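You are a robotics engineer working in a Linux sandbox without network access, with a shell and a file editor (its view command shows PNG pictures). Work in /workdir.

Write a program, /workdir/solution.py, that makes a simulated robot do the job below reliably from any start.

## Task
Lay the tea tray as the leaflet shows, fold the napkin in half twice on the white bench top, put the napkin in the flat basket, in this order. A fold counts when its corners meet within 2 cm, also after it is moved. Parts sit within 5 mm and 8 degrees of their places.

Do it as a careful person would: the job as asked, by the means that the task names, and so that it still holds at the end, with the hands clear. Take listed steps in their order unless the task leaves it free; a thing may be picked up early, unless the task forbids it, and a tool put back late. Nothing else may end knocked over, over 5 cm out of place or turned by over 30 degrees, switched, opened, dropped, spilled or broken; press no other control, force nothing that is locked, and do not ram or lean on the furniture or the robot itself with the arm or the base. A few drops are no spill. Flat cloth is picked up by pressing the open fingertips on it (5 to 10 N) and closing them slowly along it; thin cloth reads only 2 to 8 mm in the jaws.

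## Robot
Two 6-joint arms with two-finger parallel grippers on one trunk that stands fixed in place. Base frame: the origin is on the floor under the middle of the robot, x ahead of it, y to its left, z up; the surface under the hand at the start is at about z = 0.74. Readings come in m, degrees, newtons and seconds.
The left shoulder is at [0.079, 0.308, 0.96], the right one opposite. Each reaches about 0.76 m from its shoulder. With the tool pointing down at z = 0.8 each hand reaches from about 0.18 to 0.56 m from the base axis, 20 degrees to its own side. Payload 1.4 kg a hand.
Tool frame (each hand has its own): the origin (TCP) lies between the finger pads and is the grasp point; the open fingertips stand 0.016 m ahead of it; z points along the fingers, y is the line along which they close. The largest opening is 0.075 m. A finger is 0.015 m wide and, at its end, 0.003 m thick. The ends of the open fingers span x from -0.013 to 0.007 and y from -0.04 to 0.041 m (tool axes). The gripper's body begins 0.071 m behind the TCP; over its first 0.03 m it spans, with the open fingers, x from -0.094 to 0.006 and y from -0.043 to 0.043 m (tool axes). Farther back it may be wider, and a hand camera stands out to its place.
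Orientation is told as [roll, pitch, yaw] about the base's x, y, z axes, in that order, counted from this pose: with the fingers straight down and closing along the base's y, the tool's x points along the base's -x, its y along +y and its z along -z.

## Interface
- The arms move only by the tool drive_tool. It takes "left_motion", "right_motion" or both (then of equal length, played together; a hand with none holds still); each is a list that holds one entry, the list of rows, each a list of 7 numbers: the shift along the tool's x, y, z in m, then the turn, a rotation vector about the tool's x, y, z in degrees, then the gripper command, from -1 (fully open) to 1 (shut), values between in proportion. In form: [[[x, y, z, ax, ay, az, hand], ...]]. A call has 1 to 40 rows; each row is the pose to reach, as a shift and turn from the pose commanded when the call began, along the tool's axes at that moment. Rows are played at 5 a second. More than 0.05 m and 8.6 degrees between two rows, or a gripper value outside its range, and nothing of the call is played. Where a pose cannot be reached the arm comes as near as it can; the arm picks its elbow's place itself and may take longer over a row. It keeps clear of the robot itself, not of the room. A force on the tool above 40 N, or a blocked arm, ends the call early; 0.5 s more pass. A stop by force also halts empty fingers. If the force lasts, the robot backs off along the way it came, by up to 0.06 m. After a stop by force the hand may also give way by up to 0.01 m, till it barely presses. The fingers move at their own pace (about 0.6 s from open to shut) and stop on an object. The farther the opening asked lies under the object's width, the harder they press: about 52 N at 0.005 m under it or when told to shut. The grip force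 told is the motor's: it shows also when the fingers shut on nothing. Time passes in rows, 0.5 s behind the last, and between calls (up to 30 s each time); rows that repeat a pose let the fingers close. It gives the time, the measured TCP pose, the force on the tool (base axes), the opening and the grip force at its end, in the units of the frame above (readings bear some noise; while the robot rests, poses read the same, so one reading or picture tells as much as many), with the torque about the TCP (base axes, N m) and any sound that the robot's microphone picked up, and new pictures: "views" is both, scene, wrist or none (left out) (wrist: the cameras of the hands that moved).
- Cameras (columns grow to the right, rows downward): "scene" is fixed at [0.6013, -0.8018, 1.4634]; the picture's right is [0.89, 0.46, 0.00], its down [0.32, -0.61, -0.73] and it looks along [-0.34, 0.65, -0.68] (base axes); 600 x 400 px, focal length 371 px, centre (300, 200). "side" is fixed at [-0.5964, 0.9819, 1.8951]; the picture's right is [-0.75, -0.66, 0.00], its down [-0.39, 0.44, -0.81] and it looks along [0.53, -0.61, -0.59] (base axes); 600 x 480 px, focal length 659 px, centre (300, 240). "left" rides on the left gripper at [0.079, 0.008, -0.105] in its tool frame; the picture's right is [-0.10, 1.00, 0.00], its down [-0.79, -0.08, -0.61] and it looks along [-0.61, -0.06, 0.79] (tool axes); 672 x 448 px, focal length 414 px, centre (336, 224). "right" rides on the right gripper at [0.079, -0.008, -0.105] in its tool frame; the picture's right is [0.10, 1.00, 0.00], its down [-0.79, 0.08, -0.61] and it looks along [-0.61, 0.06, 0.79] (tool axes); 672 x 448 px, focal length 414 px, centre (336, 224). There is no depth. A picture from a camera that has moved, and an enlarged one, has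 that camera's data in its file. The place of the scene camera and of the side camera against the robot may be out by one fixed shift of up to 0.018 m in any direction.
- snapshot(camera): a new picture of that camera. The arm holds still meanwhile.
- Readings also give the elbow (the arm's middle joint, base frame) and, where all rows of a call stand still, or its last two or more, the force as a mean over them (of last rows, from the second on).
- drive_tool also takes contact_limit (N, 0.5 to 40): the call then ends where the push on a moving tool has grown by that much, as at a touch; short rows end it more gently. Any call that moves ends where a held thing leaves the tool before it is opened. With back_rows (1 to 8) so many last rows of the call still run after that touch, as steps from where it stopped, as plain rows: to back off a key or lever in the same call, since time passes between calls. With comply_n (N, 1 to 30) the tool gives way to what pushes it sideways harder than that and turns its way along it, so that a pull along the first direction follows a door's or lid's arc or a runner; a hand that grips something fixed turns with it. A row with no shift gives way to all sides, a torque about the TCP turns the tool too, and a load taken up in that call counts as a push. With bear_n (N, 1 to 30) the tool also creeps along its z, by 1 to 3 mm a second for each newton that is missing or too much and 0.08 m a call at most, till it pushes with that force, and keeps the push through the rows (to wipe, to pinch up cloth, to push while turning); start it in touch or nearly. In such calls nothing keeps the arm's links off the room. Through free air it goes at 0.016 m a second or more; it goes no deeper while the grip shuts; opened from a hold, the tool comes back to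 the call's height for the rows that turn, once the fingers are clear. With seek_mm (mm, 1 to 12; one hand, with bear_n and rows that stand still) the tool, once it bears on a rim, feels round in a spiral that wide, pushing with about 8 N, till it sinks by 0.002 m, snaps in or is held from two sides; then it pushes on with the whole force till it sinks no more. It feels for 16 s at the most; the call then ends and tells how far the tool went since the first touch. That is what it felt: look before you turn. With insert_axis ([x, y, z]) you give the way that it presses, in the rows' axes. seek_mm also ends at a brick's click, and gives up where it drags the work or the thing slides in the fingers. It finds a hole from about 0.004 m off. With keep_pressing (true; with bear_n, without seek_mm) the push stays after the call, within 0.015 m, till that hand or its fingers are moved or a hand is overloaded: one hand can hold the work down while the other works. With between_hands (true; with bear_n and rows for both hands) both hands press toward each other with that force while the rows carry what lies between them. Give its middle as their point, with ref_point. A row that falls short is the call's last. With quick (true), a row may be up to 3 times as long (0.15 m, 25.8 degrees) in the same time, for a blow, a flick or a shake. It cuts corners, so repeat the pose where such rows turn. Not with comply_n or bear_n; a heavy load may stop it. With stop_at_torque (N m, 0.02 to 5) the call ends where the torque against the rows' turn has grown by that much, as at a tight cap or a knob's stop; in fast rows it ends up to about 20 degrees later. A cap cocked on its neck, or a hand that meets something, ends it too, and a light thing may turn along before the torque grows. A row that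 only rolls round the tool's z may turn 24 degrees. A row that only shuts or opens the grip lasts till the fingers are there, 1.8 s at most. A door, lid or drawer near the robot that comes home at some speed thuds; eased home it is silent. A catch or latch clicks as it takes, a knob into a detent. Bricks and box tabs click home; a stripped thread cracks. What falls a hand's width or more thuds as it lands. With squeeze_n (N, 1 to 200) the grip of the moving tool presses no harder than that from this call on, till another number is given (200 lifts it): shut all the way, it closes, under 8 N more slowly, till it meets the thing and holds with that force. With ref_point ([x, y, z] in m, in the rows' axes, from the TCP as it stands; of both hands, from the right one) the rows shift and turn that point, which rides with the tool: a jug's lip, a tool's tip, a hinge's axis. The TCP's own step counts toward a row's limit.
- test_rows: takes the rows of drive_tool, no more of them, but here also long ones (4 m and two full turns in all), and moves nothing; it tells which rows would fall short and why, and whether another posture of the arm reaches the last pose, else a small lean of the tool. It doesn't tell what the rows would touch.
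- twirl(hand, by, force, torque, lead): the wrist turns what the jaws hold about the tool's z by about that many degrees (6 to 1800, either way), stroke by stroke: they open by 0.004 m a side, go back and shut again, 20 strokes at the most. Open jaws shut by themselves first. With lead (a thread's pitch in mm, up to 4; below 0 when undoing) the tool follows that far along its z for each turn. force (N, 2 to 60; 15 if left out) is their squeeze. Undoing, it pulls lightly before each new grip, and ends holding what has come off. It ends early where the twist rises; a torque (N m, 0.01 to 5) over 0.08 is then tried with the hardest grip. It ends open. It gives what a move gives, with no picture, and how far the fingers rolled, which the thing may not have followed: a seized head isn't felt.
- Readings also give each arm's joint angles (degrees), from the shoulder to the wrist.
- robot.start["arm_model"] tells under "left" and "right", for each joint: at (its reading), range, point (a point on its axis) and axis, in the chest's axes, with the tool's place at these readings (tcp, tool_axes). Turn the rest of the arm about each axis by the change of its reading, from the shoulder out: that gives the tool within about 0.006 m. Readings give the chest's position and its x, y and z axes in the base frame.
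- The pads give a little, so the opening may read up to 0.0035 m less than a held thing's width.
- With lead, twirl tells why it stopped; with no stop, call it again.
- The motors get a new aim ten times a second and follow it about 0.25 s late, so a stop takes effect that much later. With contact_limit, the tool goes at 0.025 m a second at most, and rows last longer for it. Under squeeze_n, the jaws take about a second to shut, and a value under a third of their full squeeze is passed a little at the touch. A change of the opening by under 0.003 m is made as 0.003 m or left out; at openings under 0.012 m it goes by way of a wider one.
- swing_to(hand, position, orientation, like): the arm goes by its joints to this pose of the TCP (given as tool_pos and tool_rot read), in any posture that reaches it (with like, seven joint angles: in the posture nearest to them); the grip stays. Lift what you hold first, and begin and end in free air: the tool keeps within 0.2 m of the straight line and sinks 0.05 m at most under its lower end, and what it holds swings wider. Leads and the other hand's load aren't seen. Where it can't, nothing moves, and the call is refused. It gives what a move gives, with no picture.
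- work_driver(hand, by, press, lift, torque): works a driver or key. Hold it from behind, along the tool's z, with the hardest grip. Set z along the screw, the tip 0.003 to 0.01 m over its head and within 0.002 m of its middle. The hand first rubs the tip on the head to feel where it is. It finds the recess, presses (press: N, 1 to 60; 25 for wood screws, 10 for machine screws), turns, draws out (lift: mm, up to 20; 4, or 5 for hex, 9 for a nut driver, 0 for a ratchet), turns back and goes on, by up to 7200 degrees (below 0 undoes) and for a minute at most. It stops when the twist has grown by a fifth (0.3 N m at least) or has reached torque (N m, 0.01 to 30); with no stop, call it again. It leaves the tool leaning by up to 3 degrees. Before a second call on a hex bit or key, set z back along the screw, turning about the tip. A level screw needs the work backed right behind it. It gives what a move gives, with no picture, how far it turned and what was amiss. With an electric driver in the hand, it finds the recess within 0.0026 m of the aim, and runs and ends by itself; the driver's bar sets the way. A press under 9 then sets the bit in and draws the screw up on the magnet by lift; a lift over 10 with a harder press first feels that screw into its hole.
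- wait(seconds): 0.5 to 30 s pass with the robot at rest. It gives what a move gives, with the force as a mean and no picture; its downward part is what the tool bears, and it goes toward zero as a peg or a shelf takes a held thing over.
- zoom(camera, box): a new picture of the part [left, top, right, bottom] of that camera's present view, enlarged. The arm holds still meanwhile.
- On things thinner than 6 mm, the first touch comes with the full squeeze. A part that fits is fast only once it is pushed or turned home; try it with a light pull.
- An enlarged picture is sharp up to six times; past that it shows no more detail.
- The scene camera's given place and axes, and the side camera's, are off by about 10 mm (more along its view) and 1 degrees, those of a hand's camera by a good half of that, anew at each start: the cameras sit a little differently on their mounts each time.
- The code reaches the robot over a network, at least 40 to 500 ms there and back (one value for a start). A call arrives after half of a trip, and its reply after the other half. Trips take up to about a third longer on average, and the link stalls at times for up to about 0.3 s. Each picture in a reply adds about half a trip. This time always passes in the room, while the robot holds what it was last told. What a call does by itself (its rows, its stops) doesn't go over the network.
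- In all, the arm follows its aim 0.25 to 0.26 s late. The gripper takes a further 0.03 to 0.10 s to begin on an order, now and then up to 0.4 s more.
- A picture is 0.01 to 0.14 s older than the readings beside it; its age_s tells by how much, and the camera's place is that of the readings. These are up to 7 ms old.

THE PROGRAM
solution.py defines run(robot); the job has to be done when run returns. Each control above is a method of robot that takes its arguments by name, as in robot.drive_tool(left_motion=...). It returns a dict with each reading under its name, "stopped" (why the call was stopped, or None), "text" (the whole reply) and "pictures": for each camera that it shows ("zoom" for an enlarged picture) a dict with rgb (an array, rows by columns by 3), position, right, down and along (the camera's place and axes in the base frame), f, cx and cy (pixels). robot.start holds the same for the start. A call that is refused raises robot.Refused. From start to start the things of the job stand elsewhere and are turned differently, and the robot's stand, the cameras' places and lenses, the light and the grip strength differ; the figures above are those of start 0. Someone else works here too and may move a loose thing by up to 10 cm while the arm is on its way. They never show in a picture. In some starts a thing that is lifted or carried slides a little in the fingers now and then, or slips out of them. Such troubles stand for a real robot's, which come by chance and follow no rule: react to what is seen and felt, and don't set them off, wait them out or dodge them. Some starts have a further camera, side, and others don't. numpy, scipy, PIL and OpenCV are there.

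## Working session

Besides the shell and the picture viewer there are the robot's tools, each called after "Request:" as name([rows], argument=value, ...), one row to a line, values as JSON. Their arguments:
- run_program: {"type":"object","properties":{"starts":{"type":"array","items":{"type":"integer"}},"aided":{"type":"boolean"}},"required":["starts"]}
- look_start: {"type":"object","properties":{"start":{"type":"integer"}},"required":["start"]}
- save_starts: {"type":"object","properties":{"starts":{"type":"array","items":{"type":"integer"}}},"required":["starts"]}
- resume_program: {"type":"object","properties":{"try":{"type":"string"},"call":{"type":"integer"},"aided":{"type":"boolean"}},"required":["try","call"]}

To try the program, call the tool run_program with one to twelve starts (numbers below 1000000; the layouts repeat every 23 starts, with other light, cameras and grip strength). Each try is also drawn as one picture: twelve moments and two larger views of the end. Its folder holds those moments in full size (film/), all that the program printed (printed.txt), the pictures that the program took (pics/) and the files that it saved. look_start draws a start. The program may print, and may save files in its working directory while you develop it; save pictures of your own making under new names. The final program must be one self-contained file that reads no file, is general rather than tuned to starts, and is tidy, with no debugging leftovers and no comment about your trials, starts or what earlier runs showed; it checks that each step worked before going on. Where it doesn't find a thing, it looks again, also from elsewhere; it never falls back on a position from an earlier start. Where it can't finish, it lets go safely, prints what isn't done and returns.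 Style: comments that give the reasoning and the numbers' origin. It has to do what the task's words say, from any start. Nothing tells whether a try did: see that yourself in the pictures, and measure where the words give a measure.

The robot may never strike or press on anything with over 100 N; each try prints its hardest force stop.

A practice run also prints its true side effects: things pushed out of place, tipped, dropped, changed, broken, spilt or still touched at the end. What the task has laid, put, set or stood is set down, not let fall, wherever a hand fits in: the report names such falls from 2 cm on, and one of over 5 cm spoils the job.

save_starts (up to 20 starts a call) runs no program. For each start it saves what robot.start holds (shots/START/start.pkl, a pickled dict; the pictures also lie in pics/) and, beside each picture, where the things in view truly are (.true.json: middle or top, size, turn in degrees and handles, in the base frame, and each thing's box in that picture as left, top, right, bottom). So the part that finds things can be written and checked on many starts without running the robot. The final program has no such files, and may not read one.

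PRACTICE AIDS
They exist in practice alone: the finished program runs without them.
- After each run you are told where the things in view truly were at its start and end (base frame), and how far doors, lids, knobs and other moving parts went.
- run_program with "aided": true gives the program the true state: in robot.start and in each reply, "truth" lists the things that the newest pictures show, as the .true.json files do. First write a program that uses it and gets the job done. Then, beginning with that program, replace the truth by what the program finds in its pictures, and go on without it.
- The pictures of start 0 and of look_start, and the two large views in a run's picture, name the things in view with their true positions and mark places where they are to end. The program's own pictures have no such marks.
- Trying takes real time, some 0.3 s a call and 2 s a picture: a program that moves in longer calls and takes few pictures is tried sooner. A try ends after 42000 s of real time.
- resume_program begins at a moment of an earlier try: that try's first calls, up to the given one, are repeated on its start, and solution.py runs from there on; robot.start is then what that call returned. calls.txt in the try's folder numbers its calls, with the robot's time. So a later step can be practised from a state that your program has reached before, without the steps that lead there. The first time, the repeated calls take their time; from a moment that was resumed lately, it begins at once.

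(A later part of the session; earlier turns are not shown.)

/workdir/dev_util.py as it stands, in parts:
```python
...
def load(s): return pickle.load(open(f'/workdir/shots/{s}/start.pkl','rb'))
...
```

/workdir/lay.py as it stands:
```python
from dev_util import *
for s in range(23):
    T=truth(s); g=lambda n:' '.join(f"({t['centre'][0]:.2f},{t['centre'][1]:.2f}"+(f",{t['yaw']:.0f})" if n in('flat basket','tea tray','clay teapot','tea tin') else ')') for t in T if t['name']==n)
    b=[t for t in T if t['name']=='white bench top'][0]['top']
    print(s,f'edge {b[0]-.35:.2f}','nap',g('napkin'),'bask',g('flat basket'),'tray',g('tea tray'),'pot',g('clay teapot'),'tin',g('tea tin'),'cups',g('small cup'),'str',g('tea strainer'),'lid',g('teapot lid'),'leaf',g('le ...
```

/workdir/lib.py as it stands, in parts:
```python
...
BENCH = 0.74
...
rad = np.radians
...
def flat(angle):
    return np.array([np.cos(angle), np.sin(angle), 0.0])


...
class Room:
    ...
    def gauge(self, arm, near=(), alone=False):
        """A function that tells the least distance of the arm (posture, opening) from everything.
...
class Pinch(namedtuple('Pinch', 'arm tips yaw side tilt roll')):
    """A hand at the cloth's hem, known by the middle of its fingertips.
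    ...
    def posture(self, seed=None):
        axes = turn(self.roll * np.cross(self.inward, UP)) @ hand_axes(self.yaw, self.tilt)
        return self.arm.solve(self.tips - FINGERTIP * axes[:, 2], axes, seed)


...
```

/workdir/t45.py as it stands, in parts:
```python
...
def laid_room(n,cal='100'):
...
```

```bash
cd /workdir && cat src/50_room.py && cat exp/pinch.py exp/p.py | cut -c1-260 && cat exp/devlog.py
```

```text
# ---------------------------------------------------------------- keeping clear

def finger_balls():
    """Balls (x, y, z, radius) that fill one finger, in the tool frame with y from its inner face."""
    balls = []
    for z in (0.014, 0.008, 0.001, -0.008, -0.019, -0.032, -0.047, -0.062):
        radius = np.interp(z, [-0.07, -0.051, -0.013, 0.016], [0.026, 0.021, 0.007, 0.003]) / 2
        far = np.interp(z, [-0.065, -0.033, 0.001, 0.016], [-0.09, -0.048, -0.018, -0.0054])
        count = int((0.006 - far) / max(2.5 * radius, 0.008)) + 1
        balls += [(x, radius, z, radius) for x in np.linspace(far + radius, 0.006 - radius, count)]
    return np.array(balls)


FINGER_BALLS = finger_balls()
OPEN_FINGERS = np.vstack([(FINGER_BALLS + [0, FULL_GAP / 2, 0, 0]) * [1, side, 1, 1] for side in (1, -1)])
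# The gripper's body, the wrist behind it (0.044 off the TCP) and the camera's rod, with some room to spare.
HAND_BALLS = np.array([(x, y, -0.09, 0.022) for x in (-0.076, -0.044, -0.012) for y in (-0.028, 0, 0.028)]
                      + [(-0.044, 0, z, 0.04) for z in (-0.125, -0.16, -0.2)]
                      + [(x, 0, -0.116, 0.012) for x in (0.005, 0.025, 0.045, 0.065)])
# The slab that carries the shoulders, as the robot's own reach test bounds it.
SLAB_FRONT, SLAB_TOP, SLAB_HALF = 0.15, 0.85, 0.52
# From the camera toward the middle of what the fingers leave free of its picture (tool axes).
SIGHT_LINE = np.array([-0.454, 0.0, 0.891])
RISES = (0, 0.008, 0.016, 0.028, 0.042, 0.06, 0.085, 0.12, 0.16)


def arm_balls(arm, q, gap):
    """Balls that fill the arm from its elbow on: (centres, radii), the fingers' first."""
    place, axes, joints = arm.true_chain(q)
    finger = FINGER_BALLS + [0, gap / 2, 0, 0]
    camera = np.r_[arm.mount - 0.009 * arm.mount_axes[:, 2], 0.017]
    hand = np.vstack([finger, finger * [1, -1, 1, 1], HAND_BALLS, camera])
    motor = joints[5] + 0.065 * unit(np.cross(np.cross(axes[:, 2], joints[4] - joints[5]), axes[:, 2])) + 0.03 * -axes[:, 2]
    links = np.vstack([motor, np.linspace(joints[3], joints[2], 6), np.linspace(joints[2], joints[1], 6)[1:4]])
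    return np.vstack([place + hand[:, :3] @ axes.T, links]), np.r_[hand[:, 3], np.full(len(links), 0.045)]


def rim_points(landmark, half, top):
    """Points along the top of a landmark's rectangular rim."""
    t = np.linspace(-1, 1, 60)
    square = np.vstack([np.c_[t, 0 * t + side][:, ::way] for side in (-1, 1) for way in (-1, 1)])
    return np.c_[landmark.place[:2] + square * half @ landmark.axes[:2, :2].T, np.full(len(square), top)]


class Room:
    """What is known to stand on the bench, and the ways round it."""

    def __init__(self, body):
        self.body, self.parts = body, []
        self.tray = self.basket = None
        self.leaflet = Leaflet([0.63, 0.0, BENCH], 0.0, 1.0)
        self.unknown = 0.08        # up to this height anything may stand, till the parts are found
        self.label_known = False   # whether the tin's turn has been read off an edge of its label

    def others(self, part):
        return [other for other in self.parts if other is not part]

    def note_label(self, tin, view, others=()):
        self.label_known |= read_label(tin, view, others, guess=not self.label_known)

    def gauge(self, arm, near=(), alone=False):
        """A function that tells the least distance of the arm (posture, opening) from everything.

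        The parts in `near` are being worked on and may come 8 mm closer. `alone` leaves the other arm out.
        """
        things = [part.at(part.kind.shape.skin) for part in self.parts if part not in near and part is not arm.load]
        things += [rim_points(thing, half, top) for thing, half, top
                   in ((self.tray, TRAY_HALF, TRAY_RIM), (self.basket, BASKET_HALF, BASKET_RIM)) if thing]
        trees = [(cKDTree(np.vstack(points)), allowance) for points, allowance
                 in ((things, 0.0), ([part.at(part.kind.shape.skin) for part in near], 0.008)) if points]
        other = self.body.other(arm)
        other_centres, other_radii = arm_balls(other, other.goal, other.jaws)
        fingers, ground = 2 * len(FINGER_BALLS), BENCH + self.unknown
        load = arm.load and arm.held[0] + arm.load.kind.shape.skin[::3] @ arm.held[1].T

        def clearance(q, gap):
            centres, radii = arm_balls(arm, q, gap)
            distances = [] if alone else [(cdist(centres, other_centres) - radii[:, None] - other_radii).min() - 0.01]
            centres, radii = centres[:-3], radii[:-3]
            distances += [(centres[fingers:, 2] - radii[fingers:]).min() - ground, centres[:, 2].min() - ground + 0.012]
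            if load is not None:
                place, axes = arm.pose(q)
                centres, radii = np.vstack([centres, place + load @ axes.T]), np.r_[radii, np.zeros(len(load))]
            for gaps in (from_trunk(centres), self.leaflet.distance(centres),
                         *(tree.query(centres, distance_upper_bound=0.1)[0] + more for tree, more in trees)):
                distances.append((gaps - radii).min())
            # The robot refuses to bring the camera or the open fingers near its trunk, and goes by its readings in that.
            place, axes = arm.chain(q)[:2]
            guarded = np.vstack([OPEN_FINGERS, np.r_[MOUNTS[arm.side][0], 0.006]])
            return min(*distances, (from_trunk(place + guarded[:, :3] @ axes.T) - guarded[:, 3]).min() - 0.012)
        return clearance

    def route(self, arm, goal, gap, near=()):
        """Postures from where the arm is to `goal` that keep clear, or None.

        A part may slip from the fingers, so it stays upright and as low as it can: each 25 mm
        above its lower end counts as much as going the way once more.
        """
        clearance = self.gauge(arm, near)
        ends = [(arm.pose(q)[0], clearance(q, gap) - 0.002) for q in (arm.goal, goal)]

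        def clear(q):
            # 15 mm all round, or what the two ends leave while the hand is near them.
            return q is not None and clearance(q, gap) > min(
                0.015, *(space + 0.1 * apart(arm.pose(q)[0], end) for end, space in ends))
        best, least = None, np.inf
        for bow in (0, 0.04, -0.04, 0.08, -0.08, 0.13, -0.13, 0.2, -0.2):
            stations = sweep(arm, arm.goal, goal, bow)
            places = np.array([place for place, _, _ in stations])
            steps = np.linalg.norm(np.gradient(places, axis=0), axis=1) + 1e-3
            rises, cost = [], steps.sum()
            for step, (place, axes, seed) in zip(steps, stations):
                if cost < least:
                    rises.append(next((rise for rise in RISES if clear(drawn_in(arm, place + rise * UP, axes, seed))), np.inf))
                    cost += step * rises[-1] / (0.025 if arm.load else 0.2)
            if cost < least:
                track = over_rises(arm, stations, rises, goal)
                if track and all(map(clear, track)):
                    best, least = track, cost
        return best

    def follow(self, arm, track, step=0.04, gap=None, **options):
        """Move through postures in free air."""
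        if not self.body.play({arm: paced(arm, track, step)}, None if gap is None else {arm: gap}, **options):
            self.body.renew_aim(arm)
            raise Trouble(f'the {arm.side} arm was stopped on its way')

    def go(self, arm, goal, gap=FULL_GAP, near=()):
        """Take the empty hand to a posture; False if there is no clear way."""
        track = self.route(arm, goal, max(gap, arm.jaws), near)
        if track:
            self.follow(arm, track, gap=gap)
        return bool(track)

    def park(self, arm):
        """Take the hand up and out to its own side."""
        goal = arm.solve(np.array([0.22, 0.55 * arm.sign, 1.02]), hand_axes(0.9 * arm.sign, 0.3))
        if abs(goal - arm.goal).max() > 0.2 and not self.go(arm, goal):
            raise Trouble(f'no way to take the {arm.side} arm aside')

    def peer(self, arm, spot, yaw, tilt, distance):
        """A picture of a spot, from as near to this direction (degrees) and distance as can be, or None."""
        clearance = self.gauge(arm)
        options = product((0, 15, -15, 35, -35), (0, 8, -8, 16, 26, 36), (1, 0.88, 1.12, 0.76, 1.3))
        for swing, lean, share in sorted(options, key=lambda o: abs(o[0]) / 2 + abs(o[1]) + 60 * abs(o[2] - 1)):
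            axes = hand_axes(rad(yaw + swing), rad(tilt + lean))
            goal = arm.solve(spot - axes @ (share * distance * SIGHT_LINE + arm.mount), axes)
            try:
                if goal is not None and goal[2] > EASY_ELBOW and clearance(goal, FULL_GAP) > 0.02 and self.go(arm, goal):
                    return self.body.look(arm)
            except Trouble:
                break
        return None


def from_trunk(points):
    """Distance of points from the slab and the two shoulder posts on it."""
    x, y, z = points.T
    beyond = np.maximum(np.c_[x - SLAB_FRONT, abs(y) - SLAB_HALF, z - SLAB_TOP], 0)
    return np.minimum(np.linalg.norm(beyond, axis=1), np.maximum(np.hypot(x - 0.06, abs(y) - 0.3) - 0.06, z - 1.02))


def drawn_in(arm, place, axes, seed):
    """The posture for a pose; where reach runs out, the hand draws back toward the shoulder. None if that fails."""
    there = arm.pose(seed)
    if np.allclose(there[0], place, atol=1e-4) and np.allclose(there[1], axes, atol=1e-3):
        return seed
    back = -flat(arm.bearing(place)[0])
    postures = (arm.solve(place + by * back, axes, seed) for by in (0, 0.008, 0.02, 0.04, 0.07, 0.11))
    return next((q for q in postures if q is not None and q[2] > min(seed[2], EASY_ELBOW) - 0.03), None)


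def lifted(arm, q, z):
    """Postures that raise the TCP to a height, as far as it will go."""
    (place, axes), track = arm.pose(q), [q]
    for height in np.linspace(place[2], z, int((z - place[2]) / 0.015) + 2)[1:] if z > place[2] + 0.002 else ():
        higher = drawn_in(arm, at_height(place, height), axes, track[-1])
        track += [] if higher is None else [higher]
    return track


def sweep(arm, start, end, bow):
    """Stations (place, axes, posture near it) on the joints' way, bowed aside in a half ellipse that deep."""
    p, far = arm.pose(start)[0], arm.pose(end)[0]
    aside = flat(heading(far - p) + np.pi / 2)
    count = int(max((np.linalg.norm(far - p) + 2 * abs(bow)) / 0.02, abs(end - start).max() / 0.12)) + 3
    stations = []
    for angle in np.linspace(0, np.pi, count):
        q = start + (end - start) * (angle / np.pi + (1 - np.cos(angle)) / 2) / 2
        place, axes = arm.pose(q)
        if arm.load:
            place, axes = at_height(place, min(p[2], far[2])), turn(np.cross(axes @ arm.held[1][:, 2], UP)) @ axes
        stations.append((place + bow * np.sin(angle) * aside, axes, q))
    return stations


def over_rises(arm, stations, rises, goal):
    """A track, in steps of 0.06 rad at most, that passes each station and its neighbours that high up, or None."""
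    index = np.arange(len(rises))
    heights = np.array([place[2] for place, _, _ in stations]) + rises
    heights[[0, -1]] = np.maximum(heights[[0, -1]], [arm.pose(q)[0][2] for q in (arm.goal, goal)])
    if arm.load or max(rises) > 0:
        heights = (heights - 0.025 * np.maximum(abs(index - index[:, None]) - 1, 0)).max(axis=1)
    corners = [drawn_in(arm, at_height(place, z), axes, seed) for (place, axes, seed), z in zip(stations, heights)]
    if any(q is None for q in corners):
        return None
    return filled(lifted(arm, arm.goal, heights[0]) + corners[1:-1] + lifted(arm, goal, heights[-1])[::-1], 0.06)


def mv(room,robot,stages,*a,**k):
    ok=move_pinches(room,stages,*a,**k)
    if not ok: trace('stopped',[t[:60] for t in robot.extra()])
    return ok
def rep(s,ps): trace(s,*[x for p in ps for x in (p.arm.side[0],int(np.degrees(p.tilt)),((p.arm.tips()-p.tips)@np.c_[np.cross(p.inward,UP),p.inward,UP]*1e3).round(1),'roll %.1f'%np.degrees(np.arcsin(p.arm.pose()[1][:,1]@UP*np.sign(p.arm.pose()[1][:,1]@p.inward)
def grab(room,robot,hems,w,arms,gap,tail,force,least,style=4):
    B=room.body
    ps=leaned(room,[pinch_at(a,at_height(h+w*(tail+gap/2),BENCH+.001),w,0.) for a,h in zip(arms,hems)],gap=gap); up=leaned(room,[p.shifted(.05*UP) for p in ps],gap=gap)
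    for a in B.arms: room.follow(a,lifted(a,a.goal,.86))
    if len(arms)==1: room.park(B.other(arms[0]))
    for p in up:
        if not room.go(p.arm,p.posture(),gap): raise Trouble('no way to hover')
    def at(dz): return [p.shifted(dz*UP) for p in ps]
    mv(room,robot,[up,at(.012)],.012); B.settle(arms,.001,3); mv(room,robot,[at(.012),at(-.007)],.004)
    goals={a:a.goal for a in arms}; push={a:2. for a in arms}
    def hold(gaps,share=1.,**k):
        sag={a:a.sag for a in arms}; n=len(gaps)
        ok=B.play({a:[goals[a]]*n for a in arms},{a:gaps for a in arms},{a:push[a]*share for a in arms},**k)
        for a in arms: a.sag=sag[a]
        return ok
    def bear(now):
        hold([now]*4,np.array([.4,.8,1,1]),squeeze_n=200)
        for _ in range(2):
            if all(abs(a.force[2]-force-2)<2 for a in arms): break
            for a in arms: push[a]=np.clip(push[a]+force+2-a.force[2],0,20)
            hold([now]*3)
        rep('press',ps); trace('push',[round(float(v),1) for v in push.values()])
    now=gap
    for _ in range(5):
        bear(now)
        if style=='slow': ok=hold([0],squeeze_n=7) and hold([0,0],squeeze_n=200)
        elif style=='sq': ok=hold([0],squeeze_n=30) and hold([0,0],squeeze_n=200)
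        else: ok=hold(np.r_[np.arange(now-style/1e3,0.001,-style/1e3),0,0])
        if ok: break
        now=max(a.gap for a in arms); rep('halt',ps)
    rep('shut',ps); hold([0]*3,np.array([.6,.3,0])); floor={a:a.tips()[2]-.001 for a in arms}
    mv(room,robot,[at(-.007),at(.012)],.004); trace('up',[a.gap for a in arms])
    for a in arms: B.look(a)
    ps=[p._replace(tips=at_height(p.tips,floor[p.arm])) for p in ps]; room.floor=floor
    if min(a.gap for a in arms)<least:
        unpinch(room,robot,at(.012),gap,0,.003); return None
    return at(.012)
def unpinch(room,robot,ps,gap,shift,level):
    B=room.body; arms=[p.arm for p in ps]; low=[p._replace(tips=at_height(p.tips,room.floor[p.arm]+level)) for p in ps]
    mv(room,robot,[ps,low],.004); gs=np.linspace(.012,gap,int(gap/.006))
    wide=[p.shifted(-shift*gap/2*p.inward) for p in low]
    mv(room,robot,[low,wide],count=len(gs),gaps={a:gs for a in arms})
    mv(room,robot,[wide,[p.shifted(.02*UP) for p in wide],leaned(room,[p.shifted(.07*UP) for p in wide],gap=gap)],.008)
    for a in arms: B.look(a)
def stages(room,ps,offs,origin,u,marks,rolls=(0,)):
    """offs: each hand's offset across u; marks (u,z)"""
    st=[tuple(ps)]; v=np.cross(UP,u)
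    for a,z in marks:
        st.append(leaned(room,[p._replace(tips=at_height(origin+a*u+o*v,BENCH+z),yaw=p.yaw+wrapped(heading(u)-heading(p.inward))) for p,o in zip(st[-1],offs)],rad(rolls if z>.02 else [0])))
    return st

def grab2(room,robot,ps,gap=.055,force=8,first=None):
    B=room.body; arms=[p.arm for p in ps]; up=[p.shifted(.05*UP) for p in ps]
    for a in B.arms: room.follow(a,lifted(a,a.goal,.86))
    if len(arms)==1: room.park(B.other(arms[0]))
    order=sorted(up,key=lambda p:-room.gauge(p.arm)(p.posture(),gap))
    if len(arms)>1 and room.gauge(order[0].arm)(order[0].posture(),gap)<.012: room.park(order[1].arm)
    for p in order:
        if not room.go(p.arm,p.posture(),gap): raise Trouble('no way to hover')
    def at(dz): return [p.shifted(dz*UP) for p in ps]
    mv(room,robot,[up,at(.012)],.012); B.settle(arms,.001,3); mv(room,robot,[at(.012),at(-.007)],.004)
    goals={a:a.goal for a in arms}; push={a:2. for a in arms}
    def hold(gaps,share=1.,**k):
        sag={a:a.sag for a in arms}; n=len(gaps)
        ok=B.play({a:[goals[a]]*n for a in arms},{a:gaps for a in arms},{a:push[a]*share for a in arms},**k)
        for a in arms: a.sag=sag[a]
        return ok
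    now=gap
    for _ in range(5):
        hold([now]*4,np.array([.4,.8,1,1]),squeeze_n=200)
        for _ in range(2):
            if all(abs(a.force[2]-force-2)<2 for a in arms): break
            for a in arms: push[a]=np.clip(push[a]+force+2-a.force[2],0,20)
            hold([now]*3)
        if first:
            sag={a:a.sag for a in arms}; B.play({a:[goals[a]] for a in arms},{a:[0 if a is first else now] for a in arms},push,squeeze_n=30); nap(robot,'first')
            for a in arms: a.sag=sag[a]
            first=None
        if hold([0],squeeze_n=30) and hold([0,0],squeeze_n=200): break
        now=max(a.gap for a in arms); rep('halt',ps)
    rep('shut',ps); hold([0]*3,np.array([.6,.3,0])); room.floor={a:a.tips()[2]-.001 for a in arms}
    mv(room,robot,[at(-.007),at(.012)],.004); trace('up',[a.gap for a in arms])
    return at(.012)

def plan(room,marks,half,gap,least=0):
    """marks: (middle with height, angle); constant tilts, rolls in the air"""
    arms=room.body.arms; G={a:room.gauge(a,alone=True) for a in arms}; ways={a:{} for a in arms}
    for a,tilt in product(arms,(0,8,16,24,32,40)):
        way=[]; last=0
        for k,(mid,ang) in enumerate(marks):
            for roll in sorted((0,12,-12,24,-24,34,-34),key=lambda r:abs(r)+abs(r-last)*.5) if mid[2]>BENCH+.03 else (0,):
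                p=Pinch(a,mid+a.sign*half*flat(ang+np.pi/2),ang-a.sign*np.pi/2,a.sign,rad(tilt),rad(roll)); q=p.posture()
                if q is not None and q[2]>rad(38) and abs(q[5])<rad(113) and G[a](q,gap if k==0 else 0.)>.003: way.append((p,arm_balls(a,q,gap if k==0 else .03))); last=roll; break
            else: break
        else: ways[a][tilt]=way
    for t in sorted(product(*ways.values()),key=lambda t:np.hypot(*t)):
        l,r=(ways[a][k] for a,k in zip(arms,t))
        if min(between(x[1],y[1]) for x,y in zip(l,r))>.015: trace('tilts',t); return [(x[0],y[0]) for x,y in zip(l,r)]
    raise Trouble('no plan %s'%[list(w) for w in ways.values()])
def floored(room,st): return [[p.shifted((room.floor[p.arm]-BENCH)*UP) for p in ps] for ps in st]
def fold(room,robot,centre,ang0,half,middle,ang,d,gap=.055,L=.133,**k):
    """d: the hands move along d*flat(ang) as they lay"""
    u=d*flat(ang); end=middle+(L-.076)*u; lay=[(at_height(end-a*u,BENCH+z),ang) for a,z in [(L+.034,L+.014),(L+.019,L+.004),(L-.006,L-.006),(L-.041,L-.034),(.025,.045),(.01,.018),(0,.01)]]
    top=at_height(centre,BENCH+L+.014)
    st=plan(room,[(at_height(centre,BENCH+.001),ang0),(at_height(centre,BENCH+.07),ang0)]+[(top+t*(lay[0][0]-top),ang0+t*(ang-ang0)) for t in(0,.5)]+lay,half,gap)
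    ps=grab2(room,robot,st[0],gap,**k); nap(robot,'pinched'); B=room.body; B.look(B.left); B.look(B.right); st=floored(room,st)
    mv(room,robot,[ps]+st[1:5],.014); nap.ang=ang; nap(robot,'hang'); shot(robot,lay[0][0]-.07*UP,60)
    mv(room,robot,st[4:],.012); nap(robot,'laid')
    low=[p._replace(tips=at_height(p.tips,room.floor[p.arm]+.007)) for p in st[-1]]; wide=[p.shifted(.02*u) for p in low]; gs=np.linspace(.012,.04,6)
    mv(room,robot,[st[-1],low],.004); mv(room,robot,[low,wide],count=6,gaps={a:gs for a in B.arms}); mv(room,robot,[wide,[p.shifted(.02*UP) for p in wide]],.008)
    for a in B.arms: room.follow(a,lifted(a,a.goal,.83))
    B.look(B.left); B.look(B.right)

def run(robot):
    robot,room,n=setup(robot); B=room.body; X,Y=flat(0),flat(np.pi/2)
    al,d,x,(ic,ih,gap,force,first),(bgap,tail)={'100':(40,1,.36,(24,24,55,8,0),(55,-8)),'102':(-40,-1,.37,(14,24,55,8,1),(65,-8)),'103':(40,-1,.37,(24,24,55,14,0),(55,-8)),'111':(40,1,.37,(14,24,64,8,0),(65,-8))}[n]
    ic,ih,gap,bgap,tail=np.array([ic,ih,gap,bgap,tail])/1e3; al=rad(al)
    nap.ang=0.
    try:
        robot.tag='f1'; C=nap(robot,'start'); c=C.mean(0); mid=at_height([x,c[1]],BENCH)
        fold(room,robot,c,heading((C[[3,2]]-C[[0,1]]).mean(0)),.152-.036,mid,al,d); C=nap(robot,'FOLD1')
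        robot.tag='f2'; v=unit(at_height((C[[0,3]]-C[[1,2]]).mean(0),0)); u=d*np.cross(v,UP); c=C.mean(0)+(ih+.148-ic)/2*u
        a2=heading(v)-np.pi/2-np.sign(al)*np.pi/2; first=first and (B.left if u@flat(a2+np.pi/2)>0 else B.right)
        fold(room,robot,c,a2,(.148-ic-ih)/2,mid,0.,1,gap,force=force,first=first); C=nap(robot,'FOLD2'); room.park(B.left)
        room.peer(B.right,mid,40,0,.28)
        robot.tag='b'; w=-X; gap=bgap; hem=np.array([C[:,0].mean()+.148,mid[1],0])
        ps=leaned(room,[pinch_at(B.right,at_height(hem+w*(tail+gap/2),BENCH+.001),w,rad(2))],gap=gap); ps=grab2(room,robot,ps,gap); nap(robot,'pinched'); B.look(B.right)
        b=room.basket; w=max((s*b.axes[:,i] for s in(1,-1) for i in(0,1)),key=lambda v:v@w); L=.152-(gap+tail)*.7; end=at_height(b.place,BENCH)+(.072-L)*w
        p=ps[0]; q=p._replace(yaw=p.yaw+wrapped(heading(w)-heading(p.inward)),roll=0.)
        st=[[q._replace(tips=at_height(end+a*w,room.floor[q.arm]+z+.006))] for a,z in [(L+.005,L+.05),(L+.005,L+.012),(L-.02,L-.004),(L-.05,L-.035),(.012,.025),(0,.012)]]
        mv(room,robot,[[p],[p.shifted(.05*UP-.03*X)],[p.shifted((L+.045)*UP-.09*X)],st[0]],.014); nap(robot,'hang'); shot(robot,st[0][0].tips-.07*UP,60)
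        mv(room,robot,st,.012); nap(robot,'laid'); B.look(B.right); unpinch(room,robot,st[-1],.03,1,.014); nap(robot,'BASKET')
        room.peer(B.right,room.basket.place,30,0,.3)
    except Trouble as e: print('GAVE UP',robot.tag,e); trace('GAVE UP',e)
    except Exception:
        import traceback; trace(traceback.format_exc()); print('CRASH')
    finally: save_room(robot,room)
import pickle, time
class Logged:
    """dev only: records every call"""
    def __init__(s,robot):
        s.__dict__.update(r=robot,start=robot.start,Refused=robot.Refused,log=[],tag='',last=robot.start,truth={})
    def __getattr__(s,n):
        f=getattr(s.r,n)
        def call(**k):
            r=f(**k)
            if 'clock' in r: s.last=r
            rec={a:b for a,b in r.items() if a!='pictures'}
            rec['pictures']={c:dict({a:b for a,b in p.items() if a!='rgb'},png=cv2.imencode('.png',np.asarray(p['rgb']))[1]) for c,p in r.get('pictures',{}).items()}
            s.log.append(dict(n=len(s.log)+1,call=n,args=k,tag=s.tag,r=rec))
            return r
        return call
    def extra(s): return [l for l in s.last['text'].split('\n') if not l.startswith(('left_','right_','chest','clock','left joints','right joints'))]
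    def save(s,**k): pickle.dump(dict(start=s.start,log=s.log,**k),open('log.pkl','wb'))
LOG=[None]
def trace(*a):
    r=LOG[0]; print(len(r.log) if r else '',*[np.array2string(x,precision=3,suppress_small=True,separator=',').replace(' ','') if isinstance(x,np.ndarray) else x for x in a],file=TRACE)
    if r and a[0] in('HOP',): r.tag=a[1]
import sys,io
TRACE=open('trace.txt','w',buffering=1)

def save_room(robot,room):
    robot.save(cal={a.side:(a.offset,a.shift,a.mount,a.mount_axes) for a in room.body.arms},marks=[t and (*t.place[:2],t.yaw) for t in (room.tray,room.basket)])
```

```bash
cd /workdir && cat tr.sh mk.sh seq.py; grep -h "NAP\|up \[" runs/026_start111/trace.txt runs/026_start103/trace.txt | cut -c1-170; python3 - <<'EOF'
import pickle
L=pickle.load(open('/workdir/runs/026_start111/log.pkl','rb'))['log']
print([(e['n'],e['tag'],list(e['r']['pictures'])) for e in L if e['r']['pictures']])
t=[t for t in L[-1]['r'].get('truth',[]) if t['name']=='napkin']; print(t)
EOF
```

```text
#!/bin/bash
# tr.sh RUN [grep -v pattern]
for d in /workdir/runs/$1_start*; do echo == ${d##*start}; grep -v -e "'inset'" -e 'NAP start' ${2:+-e "$2"} $d/trace.txt | sed -E 's/NAP //; s/open [0-9.]+ //; s/, /,/g; s/roll //g; s/^[0-9]+    moved/   m/; s/; the commanded.*//; s/ z \[[0-4],[0-4],[0-4],[0-4]\]//' | cut -c1-130; done
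#!/bin/sh
cd /workdir; cat src/*.py exp/devlog.py exp/cals.py exp/nap.py "$@" > solution.py
import sys
from dev_util import *
# seq.py cols scale tag run:start,...  all pictures of a tag ; optional slice a:b
cols=int(sys.argv[1]); sc=float(sys.argv[2]); ims=[];lab=[]
for spec in sys.argv[3:]:
    run,starts,tag,*sl=spec.split('/')
    for s in starts.split(','):
        L=loadlog(f'{run}_start{s}'); es=[e for e in L['log'] if e['r'].get('pictures') and e['tag']==tag]
        if sl: es=[es[int(i)] for i in sl[0].split(',') if -len(es)<=int(i)<len(es)]
        for e in es:
            im=pic(e)['rgb']
            if e['args'].get('camera') in('left','right'): im=im[::-1,::-1]
            ims.append(cv2.resize(im,(int(672*sc),int(448*sc)),interpolation=cv2.INTER_AREA)); lab.append(f"{s} {e['n']} {e['args'].get('camera','')[:1]}")
sheet(ims,cols,'v/a.png',lab)
2 NAP start top 2 open 1.0 x [303, -26] [303, -27] y [20, 301] [20, 302] max 433 z [2,1,1,1]
17 up [0.0019, 0.0019]
17 NAP pinched top 34 open 0.89 x [255, -26] [257, -25] y [25, 302] [23, 301] max 400 z [2,1,1,1]
20 NAP hang top 165 open 0.14 x [2, -6] [4, -3] y [-21, 293] [-23, 291] max 298 z [6,20,20,13]
22 NAP laid top 35 open 0.49 x [9, -5] [12, -5] y [-9, 302] [-12, 302] max 307 z [2,1,1,1]
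29 NAP FOLD1 top 19 open 0.54 x [9, -5] [12, -5] y [-8, 302] [-11, 301] max 306 z [2,1,1,1]
43 up [0.0019, 0.0029]
43 NAP pinched top 35 open 0.46 x [12, 0] [7, -4] y [-22, 256] [-17, 260] max 261 z [2,1,1,1]
46 NAP hang top 170 open 0.08 x [9, 6] [-1, 3] y [-12, -10] [-2, -7] max 17 z [18,21,15,16]
48 NAP laid top 41 open 0.25 x [3, 11] [-16, 7] y [-22, -16] [-3, -12] max 27 z [2,1,1,1]
55 NAP FOLD2 top 24 open 0.28 x [1, 11] [-15, 7] y [-20, -16] [-4, -12] max 25 z [1,1,1,1]
70 up [0.0031]
70 NAP pinched top 48 open 0.23 x [-1, 12] [-14, 7] y [-16, -16] [-3, -11] max 23 z [1,1,1,1]
72 NAP hang top 206 open 0.08 x [12, 15] [-2, 16] y [-17, -12] [-3, -13] max 31 z [57,59,54,54]
74 NAP laid top 55 open 0.23 x [-2, 16] [-21, 9] y [-33, -12] [-14, -5] max 35 z [5,5,5,5]
79 NAP BASKET top 39 open 0.26 x [-3, 16] [-22, 9] y [-32, -13] [-13, -6] max 35 z [5,5,5,5]
2 NAP start top 2 open 1.0 x [303, -9] [304, -8] y [3, 303] [2, 302] max 432 z [2,1,1,1]
17 up [0.002, 0.002]
17 NAP pinched top 32 open 0.89 x [255, -13] [257, -13] y [10, 303] [8, 303] max 401 z [2,1,1,1]
20 NAP hang top 166 open 0.11 x [5, -4] [20, -4] y [3, 301] [-11, 301] max 305 z [11,18,22,18]
22 NAP laid top 27 open 0.52 x [0, -5] [3, -4] y [-2, 303] [-5, 302] max 306 z [1,1,2,2]
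29 NAP FOLD1 top 19 open 0.54 x [0, -6] [3, -5] y [0, 303] [-3, 301] max 307 z [1,1,2,2]
[(18, 'f1', ['left']), (19, 'f1', ['right']), (21, 'f1', ['zoom']), (28, 'f1', ['left']), (29, 'f1', ['right']), (44, 'f2', ['left']), (45, 'f2', ['right']), (47, 'f2', ['zoom']), (54, 'f2', ['left']), (55, 'f2', ['right']), (58, 'f2', ['right']), (71, 'b', ['right']), (73, 'b', ['zoom']), (75, 'b', ['right']), (79, 'b', ['right']), (81, 'b', ['right'])]
[{'name': 'napkin', 'centre': [0.348, -0.344, 0.751], 'corners': [[0.4, -0.271, 0.773], [0.268, -0.286, 0.756], [0.276, -0.432, 0.745], [0.433, -0.396, 0.751]], 'top_z': 0.779, 'own_corners': [[0.276, -0.432, 0.745], [0.308, -0.419, 0.745], [0.286, -0.41, 0.745], [0.273, -0.416, 0.745]], 'lies_open': 0.26}]
```

```bash
cd /workdir && python3 seq.py 3 0.62 026/111/f2 026/111/b/0,1,2,4
```

```text
(no output)
```

View /workdir/v/a.png

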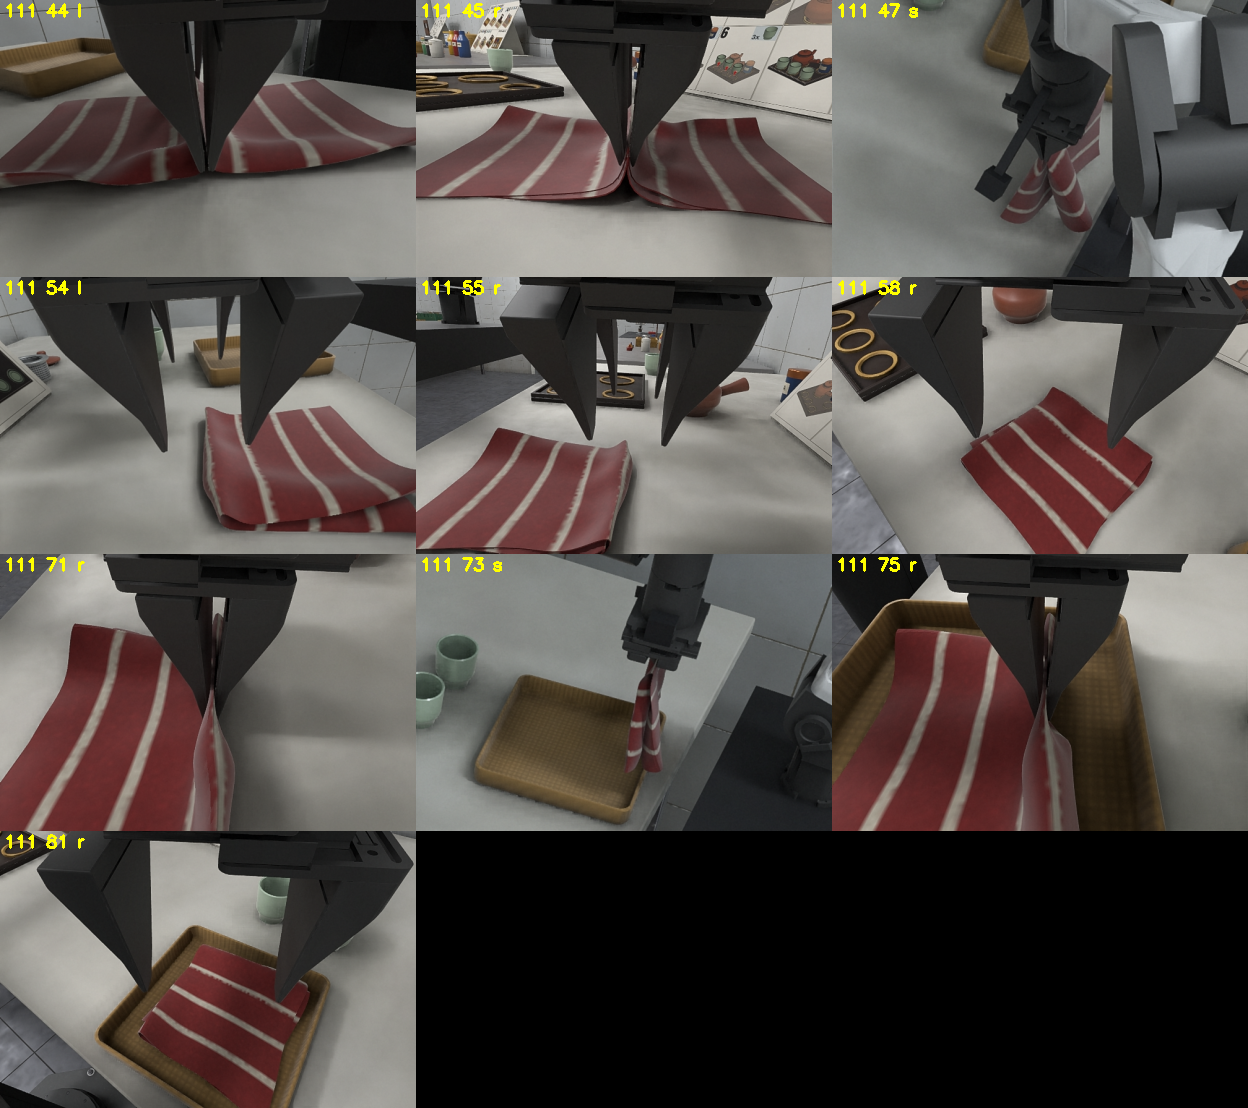

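```bash
cd /workdir && cat t44.py && cat fake.py | head -60 && cat t45.py | head -30 && python3 lay.py | cut -c1-200
```

```text
# dry run of the napkin experiment with a kinematic stand-in
import sys,os,time; from fake import *
src=open('solution.py').read().replace("open('trace.txt','w',buffering=1)","None")
G={}; exec(src,G); verbose=len(sys.argv)>2
class FB(G['Body']):
    def __init__(s,r): s.left,s.right=s.arms=G['Arm'](r.start,'left'),G['Arm'](r.start,'right'); s.n=0; s.worst=1
    def play(s,tracks,gaps=None,pushes=None,**o):
        n=len(next(iter(tracks.values()))); s.n+=n+3
        for a,t in tracks.items():
            rows=np.array(a.rows(t,np.broadcast_to((gaps or {}).get(a,a.jaws),n),np.broadcast_to((pushes or {}).get(a,0.),n))[0]); prev=np.zeros(7)
            for r in rows:
                if np.linalg.norm(r[:3]-prev[:3])>.05 or np.linalg.norm(turn_of(turn(rad(r[3:6]))@turn(rad(prev[3:6])).T))>rad(8.6): import traceback; print('BIGROW',[f.name+":"+str(f.lineno) for f in traceback.extract_stack()[1:-1]]); break
                prev=r
        for i in range(n):
            for a,t in tracks.items(): a.q=a.goal=np.array(t[i])
            (c,r),(c2,r2)=(G['arm_balls'](a,a.q,.02) for a in s.arms); v=(cdist(c,c2)-r[:,None]-r2).min(); s.worst=min(s.worst,v)
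            if v<0 and i==n-1: import traceback; print("CLASH",round(v,3),[f.name+":"+str(f.lineno) for f in traceback.extract_stack()[1:-1]])
        for a in tracks:
            a.force=np.array([0,0,np.ravel((pushes or {}).get(a,0.))[-1]])
            if gaps and a in gaps: a.jaws=np.ravel(gaps[a])[-1]; a.gap=max(a.jaws,.003)
        return True
    def look(s,arm): return arm.pose()
    def renew_aim(s,arm): pass
    def settle(s,*a,**k): pass
    def take(s,r): pass
S={}
def trace(*a):
    if a[0]=='FIRST': S['first']=a[1],rad(a[2]),a[3]
    if a[0]=='SECOND': S['H']=a[1]; S['sign']=1 if a[4]=='left' else -1
    if verbose or a[0] in('FIRST','SECOND','THIRD') or 'Traceback' in str(a[0]): print(*a,end=' | ')
G['Body']=FB; G['trace']=trace; G['shot']=lambda *a:None; G['save_room']=lambda r,room: print(' rows',room.body.n,'arms apart',round(room.body.worst,3))
nap0=G['nap']
def fake_nap(robot,label=''):
    C=nap0(robot,'').copy()
    if 'H' in S: C=np.tile(S['H']+[0,.075*S['sign'],0],(4,1))
    elif 'first' in S: m,ang,d=S['first']; C=m-.074*d*flat(ang)+np.outer([1,-1,-1,1],flat(ang+np.pi/2))*.152
    return C
G['nap']=fake_nap
for n in (sys.argv[1].split(',')):
    class R: start=dict(load(int(n)%23),truth=truth(int(n)%23)); Refused=Exception; wait=lambda **k:{}
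    S.clear(); G['os'].getcwd=lambda:'start'+n; print(n,end=' '); t0=time.time(); G['run'](R); print('   %.0fs'%(time.time()-t0))
"""kinematic stand-in for the robot, to test planning offline"""
from dev_util import *
from lib import *
import time
class FakeBody(Body):
    def __init__(s,start):
        s.left,s.right=s.arms=Arm(start,'left'),Arm(start,'right'); s.n=0
    def play(s,tracks,gaps=None,**o):
        for a,t in tracks.items():
            s.n+=len(t); a.q=a.goal=np.array(t[-1]); 
            if gaps and a in gaps: a.jaws=a.gap=np.ravel(gaps[a])[-1]
        return True
    def look(s,arm): return arm.pose()
    def renew_aim(s,arm): pass
    def settle(s,*a,**k): pass
if __name__=='__main__':
  for n in (0,6,11,17):
    B=FakeBody(load(n)); room=Room(B); T={t['name']:t for t in truth(n)}; t0=time.time()
    def sh(vs): print(' '.join('-' if v is None else '(%.2f %.2f %.2f|%d %d)'%(*v[0],np.degrees(heading(v[1][:,1]))-90,np.degrees(np.arccos(-v[1][2,2]))) for v in vs),B.n,round(time.time()-t0,1))
    for arm,nm in ((B.left,'tea tray'),(B.right,'flat basket')):
        room.park(B.other(arm))
        if n==0: sh(overview(room,arm,OVERVIEW))
        sh([room.peer(arm,np.array(T[nm]['centre']),*l) for l in ROUND_LOOKS])
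    sh([room.peer(arm,np.array(T['tea tray']['centre']),*l) for l in SIDE_LOOKS])
import sys,os,time; from fake import *
exec(open('solution.py').read().replace("open('trace.txt','w',buffering=1)","None")); trace=lambda *a:None
def laid_room(n,cal='100'):
    st=load(n); T=truth(n)
    class B: pass
    B.arms=B.left,B.right=Arm(st,'left'),Arm(st,'right'); B.other=lambda a: B.arms[a is B.left]
    for a in B.arms:
        o,sh,m,r=map(np.array,CALS[cal][a.side]); a.offset,a.shift,a.mount,a.mount_axes=o,sh,m,turn(r)
    room=Room(B); room.unknown=0; room.leaflet=Leaflet([.72,0,BENCH],0.,1.); N={t['name']:t for t in T}
    room.tray,room.basket=(K(*N[k]['centre'][:2],rad(N[k]['yaw'])) for K,k in((Tray,'tea tray'),(Basket,'flat basket')))
    for kind,xy in((TEAPOT,(-.045,.035)),(TIN,(.075,.05)),(CUP,(-.075,-.058)),(CUP,(0,-.058)),(CUP,(.075,-.058))):
        room.parts.append(Part(kind,at_height(room.tray.place+room.tray.axes@[*xy,0],TRAY_FLOOR),room.tray.axes))
    return room,np.array(N['napkin']['own_corners'])
if __name__=='__main__':
  for n in map(int,sys.argv[1].split(',')):
    room,C=laid_room(n); c=C.mean(0); print(n,c.round(2))
    for al in (40,50,60,75) if c[1]<.02 else (-40,-50,-60,-75):
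      print(' al',al,' y',(c[1]+np.arange(.08,-.1,-.02)).round(2))
      for x in (.45,.425,.40):
        s=''
        for y in c[1]+np.arange(.08,-.1,-.02):
            m,a=np.array([x,y,BENCH]),rad(al)
            if free_room(room,m,a,np.array([.08,.152]),min(.235,c[0]-.16))<.005: s+='    #  '; continue
            s+='   '+'.2'[all(plan(room,[end_mark(m,a,i)],.056,.045,112) for i in(.015,.04))]+''.join('.+-'[d*bool(plan(room,[lay_marks(m,a,d)[i] for i in(-1,0)]+[(at_height(c,BENCH+.001),0.,(0,))],.122,0.))] for d in(1,-1))+' '
        print('  ',x,s)
0 edge 0.18 nap (0.38,-0.15) bask (0.28,-0.45,-91) tray (0.31,0.22,-93) pot (0.52,0.07,4) tin (0.43,0.40,87) cups (0.58,0.26) (0.44,-0.38) (0.61,-0.47) str (0.56,-0.35) lid (0.44,-0.49) leaf (0.74,-0.
1 edge 0.23 nap (0.43,-0.05) bask (0.34,-0.38,-94) tray (0.34,0.30,-93) pot (0.59,0.21,25) tin (0.51,0.38,99) cups (0.63,0.38) (0.63,-0.23) (0.55,-0.38) str (0.59,-0.47) lid (0.52,-0.26) leaf 
2 edge 0.23 nap (0.45,0.05) bask (0.35,-0.28,-99) tray (0.37,0.39,-87) pot (0.58,0.32,0) tin (0.76,0.35,-31) cups (0.65,0.53) (0.68,-0.34) (0.64,-0.24) str (0.55,-0.17) lid (0.55,-0.35) leaf 
3 edge 0.18 nap (0.38,-0.05) bask (0.35,-0.37,13) tray (0.31,0.28,-87) pot (0.52,0.17,-8) tin (0.48,0.43,-46) cups (0.51,0.33) (0.60,-0.55) (0.59,-0.18) str (0.60,-0.00) lid (0.54,-0.46) leaf 
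4 edge 0.18 nap (0.33,-0.09) bask (0.29,-0.39,-91) tray (0.31,0.24,-96) pot (0.56,0.14,1) tin (0.50,0.36,23) cups (0.71,0.19) (0.55,-0.42) (0.61,-0.18) str (0.61,-0.34) lid (0.45,-0.33) leaf 
5 edge 0.23 nap (0.43,-0.05) bask (0.35,-0.35,-102) tray (0.36,0.26,-90) pot (0.58,0.17,-7) tin (0.54,0.40,117) cups (0.67,0.32) (0.63,-0.22) (0.56,-0.44) str (0.52,-0.24) lid (0.67,-0.52) leaf 
6 edge 0.18 nap (0.36,0.10) bask (0.35,-0.20,-102) tray (0.32,0.47,88) pot (0.54,0.41,-46) tin (0.48,0.54,74) cups (0.60,0.26) (0.62,-0.14) (0.46,-0.38) str (0.55,-0.41) lid (0.59,0.01) leaf (0.76,0.1
7 edge 0.18 nap (0.35,-0.15) bask (0.29,-0.42,-90) tray (0.28,0.22,-83) pot (0.58,0.09,3) tin (0.55,0.27,26) cups (0.46,0.21) (0.45,-0.65) (0.61,-0.32) str (0.56,-0.52) lid (0.54,-0.43) leaf 
8 edge 0.18 nap (0.38,-0.00) bask (0.30,-0.32,-93) tray (0.32,0.42,-77) pot (0.54,0.25,10) tin (0.62,0.45,-54) cups (0.30,0.23) (0.51,-0.21) (0.51,-0.43) str (0.60,-0.33) lid (0.50,-0.30) leaf 
9 edge 0.18 nap (0.38,-0.15) bask (0.31,-0.43,-92) tray (0.35,0.13,-180) pot (0.57,0.18,82) tin (0.48,0.33,-168) cups (0.58,0.00) (0.54,-0.55) (0.57,-0.63) str (0.59,-0.14) lid (0.60,-0.31) leaf 
10 edge 0.18 nap (0.38,-0.00) bask (0.29,-0.31,-86) tray (0.30,0.35,-91) pot (0.53,0.23,-14) tin (0.71,0.34,104) cups (0.48,0.46) (0.55,-0.20) (0.66,-0.27) str (0.46,-0.19) lid (0.57,-0.46) leaf 
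11 edge 0.18 nap (0.38,-0.00) bask (0.28,-0.29,-91) tray (0.37,0.49,86) pot (0.55,0.25,-9) tin (0.59,0.38,-148) cups (0.62,0.48) (0.70,-0.27) (0.55,-0.36) str (0.55,-0.45) lid (0.46,-0.28) leaf 
12 edge 0.18 nap (0.37,-0.11) bask (0.29,-0.39,-85) tray (0.36,0.24,-81) pot (0.57,0.17,180) tin (0.60,0.43,-125) cups (0.55,0.33) (0.58,-0.35) (0.66,-0.44) str (0.52,-0.47) lid (0.56,-0.26) leaf 
13 edge 0.18 nap (0.37,-0.01) bask (0.29,-0.30,-89) tray (0.28,0.33,-90) pot (0.50,0.22,4) tin (0.53,0.44,-97) cups (0.55,0.37) (0.69,-0.43) (0.52,-0.35) str (0.57,-0.15) lid (0.46,-0.49) leaf 
14 edge 0.18 nap (0.36,-0.05) bask (0.33,-0.33,-83) tray (0.33,0.25,-98) pot (0.53,0.19,-96) tin (0.61,0.33,-168) cups (0.39,0.49) (0.51,-0.36) (0.46,-0.53) str (0.67,-0.36) lid (0.58,-0.12) leaf 
15 edge 0.23 nap (0.48,0.04) bask (0.35,-0.22,-84) tray (0.35,0.37,-93) pot (0.55,0.28,-7) tin (0.65,0.47,126) cups (0.35,0.56) (0.55,-0.23) (0.61,-0.38) str (0.50,-0.41) lid (0.67,-0.18) leaf 
16 edge 0.18 nap (0.38,-0.05) bask (0.29,-0.36,-91) tray (0.30,0.24,-93) pot (0.50,0.23,-14) tin (0.49,0.48,78) cups (0.47,0.40) (0.51,-0.26) (0.58,-0.18) str (0.47,-0.39) lid (0.58,-0.35) leaf (0.77,
17 edge 0.23 nap (0.39,-0.15) bask (0.36,-0.46,-91) tray (0.34,0.16,-89) pot (0.54,0.09,-6) tin (0.57,0.23,167) cups (0.62,0.36) (0.56,-0.38) (0.58,-0.54) str (0.63,-0.14) lid (0.71,-0.37) leaf 
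18 edge 0.23 nap (0.42,-0.16) bask (0.38,-0.43,-98) tray (0.35,0.15,-85) pot (0.59,0.19,-22) tin (0.36,0.34,1) cups (0.66,0.34) (0.58,-0.38) (0.68,-0.41) str (0.57,-0.48) lid (0.72,-0.57) leaf 
19 edge 0.23 nap (0.45,-0.06) bask (0.34,-0.34,-84) tray (0.36,0.28,-90) pot (0.56,0.19,3) tin (0.76,0.27,-118) cups (0.49,0.48) (0.54,-0.30) (0.53,-0.40) str (0.71,-0.32) lid (0.74,-0.41) leaf 
20 edge 0.18 nap (0.46,-0.14) bask (0.32,-0.44,-91) tray (0.32,0.15,-95) pot (0.53,0.16,176) tin (0.44,0.32,-13) cups (0.61,0.33) (0.58,-0.32) (0.48,-0.53) str (0.48,-0.41) lid (0.58,-0.59) leaf 
21 edge 0.23 nap (0.41,-0.05) bask (0.37,-0.32,-92) tray (0.37,0.24,-90) pot (0.57,0.18,1) tin (0.38,0.45,-75) cups (0.55,0.37) (0.63,-0.20) (0.59,-0.47) str (0.58,-0.32) lid (0.37,-0.52) leaf (0.75,0
22 edge 0.18 nap (0.41,-0.11) bask (0.29,-0.40,-84) tray (0.31,0.20,-90) pot (0.56,0.14,9) tin (0.47,0.29,65) cups (0.67,0.26) (0.66,-0.37) (0.53,-0.43) str (0.58,-0.28) lid (0.64,-0.53) leaf 
```

```bash
cd /workdir && ./mk.sh exp/fold.py && cat > t46.py <<'EOF'
from t45 import *
room,C=laid_room(8); room.tray=room.basket=None; room.parts=[]
arms=room.body.arms; G={a:room.gauge(a,alone=True) for a in arms}
def ok(x,y,z,ang,roll,tl=24,tr=24,half=.055):
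    for a,t in zip(arms,(tl,tr)):
        q=Pinch(a,np.array([x,y,BENCH+z])+a.sign*half*flat(ang+np.pi/2),ang-a.sign*np.pi/2,a.sign,rad(t),rad(roll)).posture()
        if q is None or q[2]<rad(38) or abs(q[5])>rad(113) or G[a](q,0.)<.003: return False
    return True
xs=np.arange(.22,.60,.02); print(' '*28,''.join('%d'%(int(x*100+.5)//10) for x in xs))
for ang in (0,-30):
  for y in (.08,-.03,-.13):
    for z in (.01,.15):
        print('ang %3d y %5.2f z %.2f roll'%(ang,y,z),*['%3d '%r+''.join('.#'[ok(x,y,z,rad(ang),r)] for x in xs) for r in (0,-40,40)])
EOF
python3 t46.py
```

```text
                             2222333334444455555
ang   0 y  0.08 z 0.01 roll   0 .##############.... -40 #######............  40 ....###############
ang   0 y  0.08 z 0.15 roll   0 #############...... -40 ##.................  40 ###################
ang   0 y -0.03 z 0.01 roll   0 .###############... -40 #######............  40 ....###############
ang   0 y -0.03 z 0.15 roll   0 ##############..... -40 ###................  40 ###################
ang   0 y -0.13 z 0.01 roll   0 .############...... -40 #####..............  40 ......#############
ang   0 y -0.13 z 0.15 roll   0 ###########........ -40 ###................  40 ...################
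ang -30 y  0.08 z 0.01 roll   0 ...###########..... -40 .##................  40 .....##############
ang -30 y  0.08 z 0.15 roll   0 ############....... -40 ...................  40 ###################
ang -30 y -0.03 z 0.01 roll   0 ...##########...... -40 ...................  40 .....##############
ang -30 y -0.03 z 0.15 roll   0 ##########......... -40 ...................  40 ###################
ang -30 y -0.13 z 0.01 roll   0 ...######.......... -40 ...................  40 .....##############
ang -30 y -0.13 z 0.15 roll   0 .######............ -40 ...................  40 ...################
```

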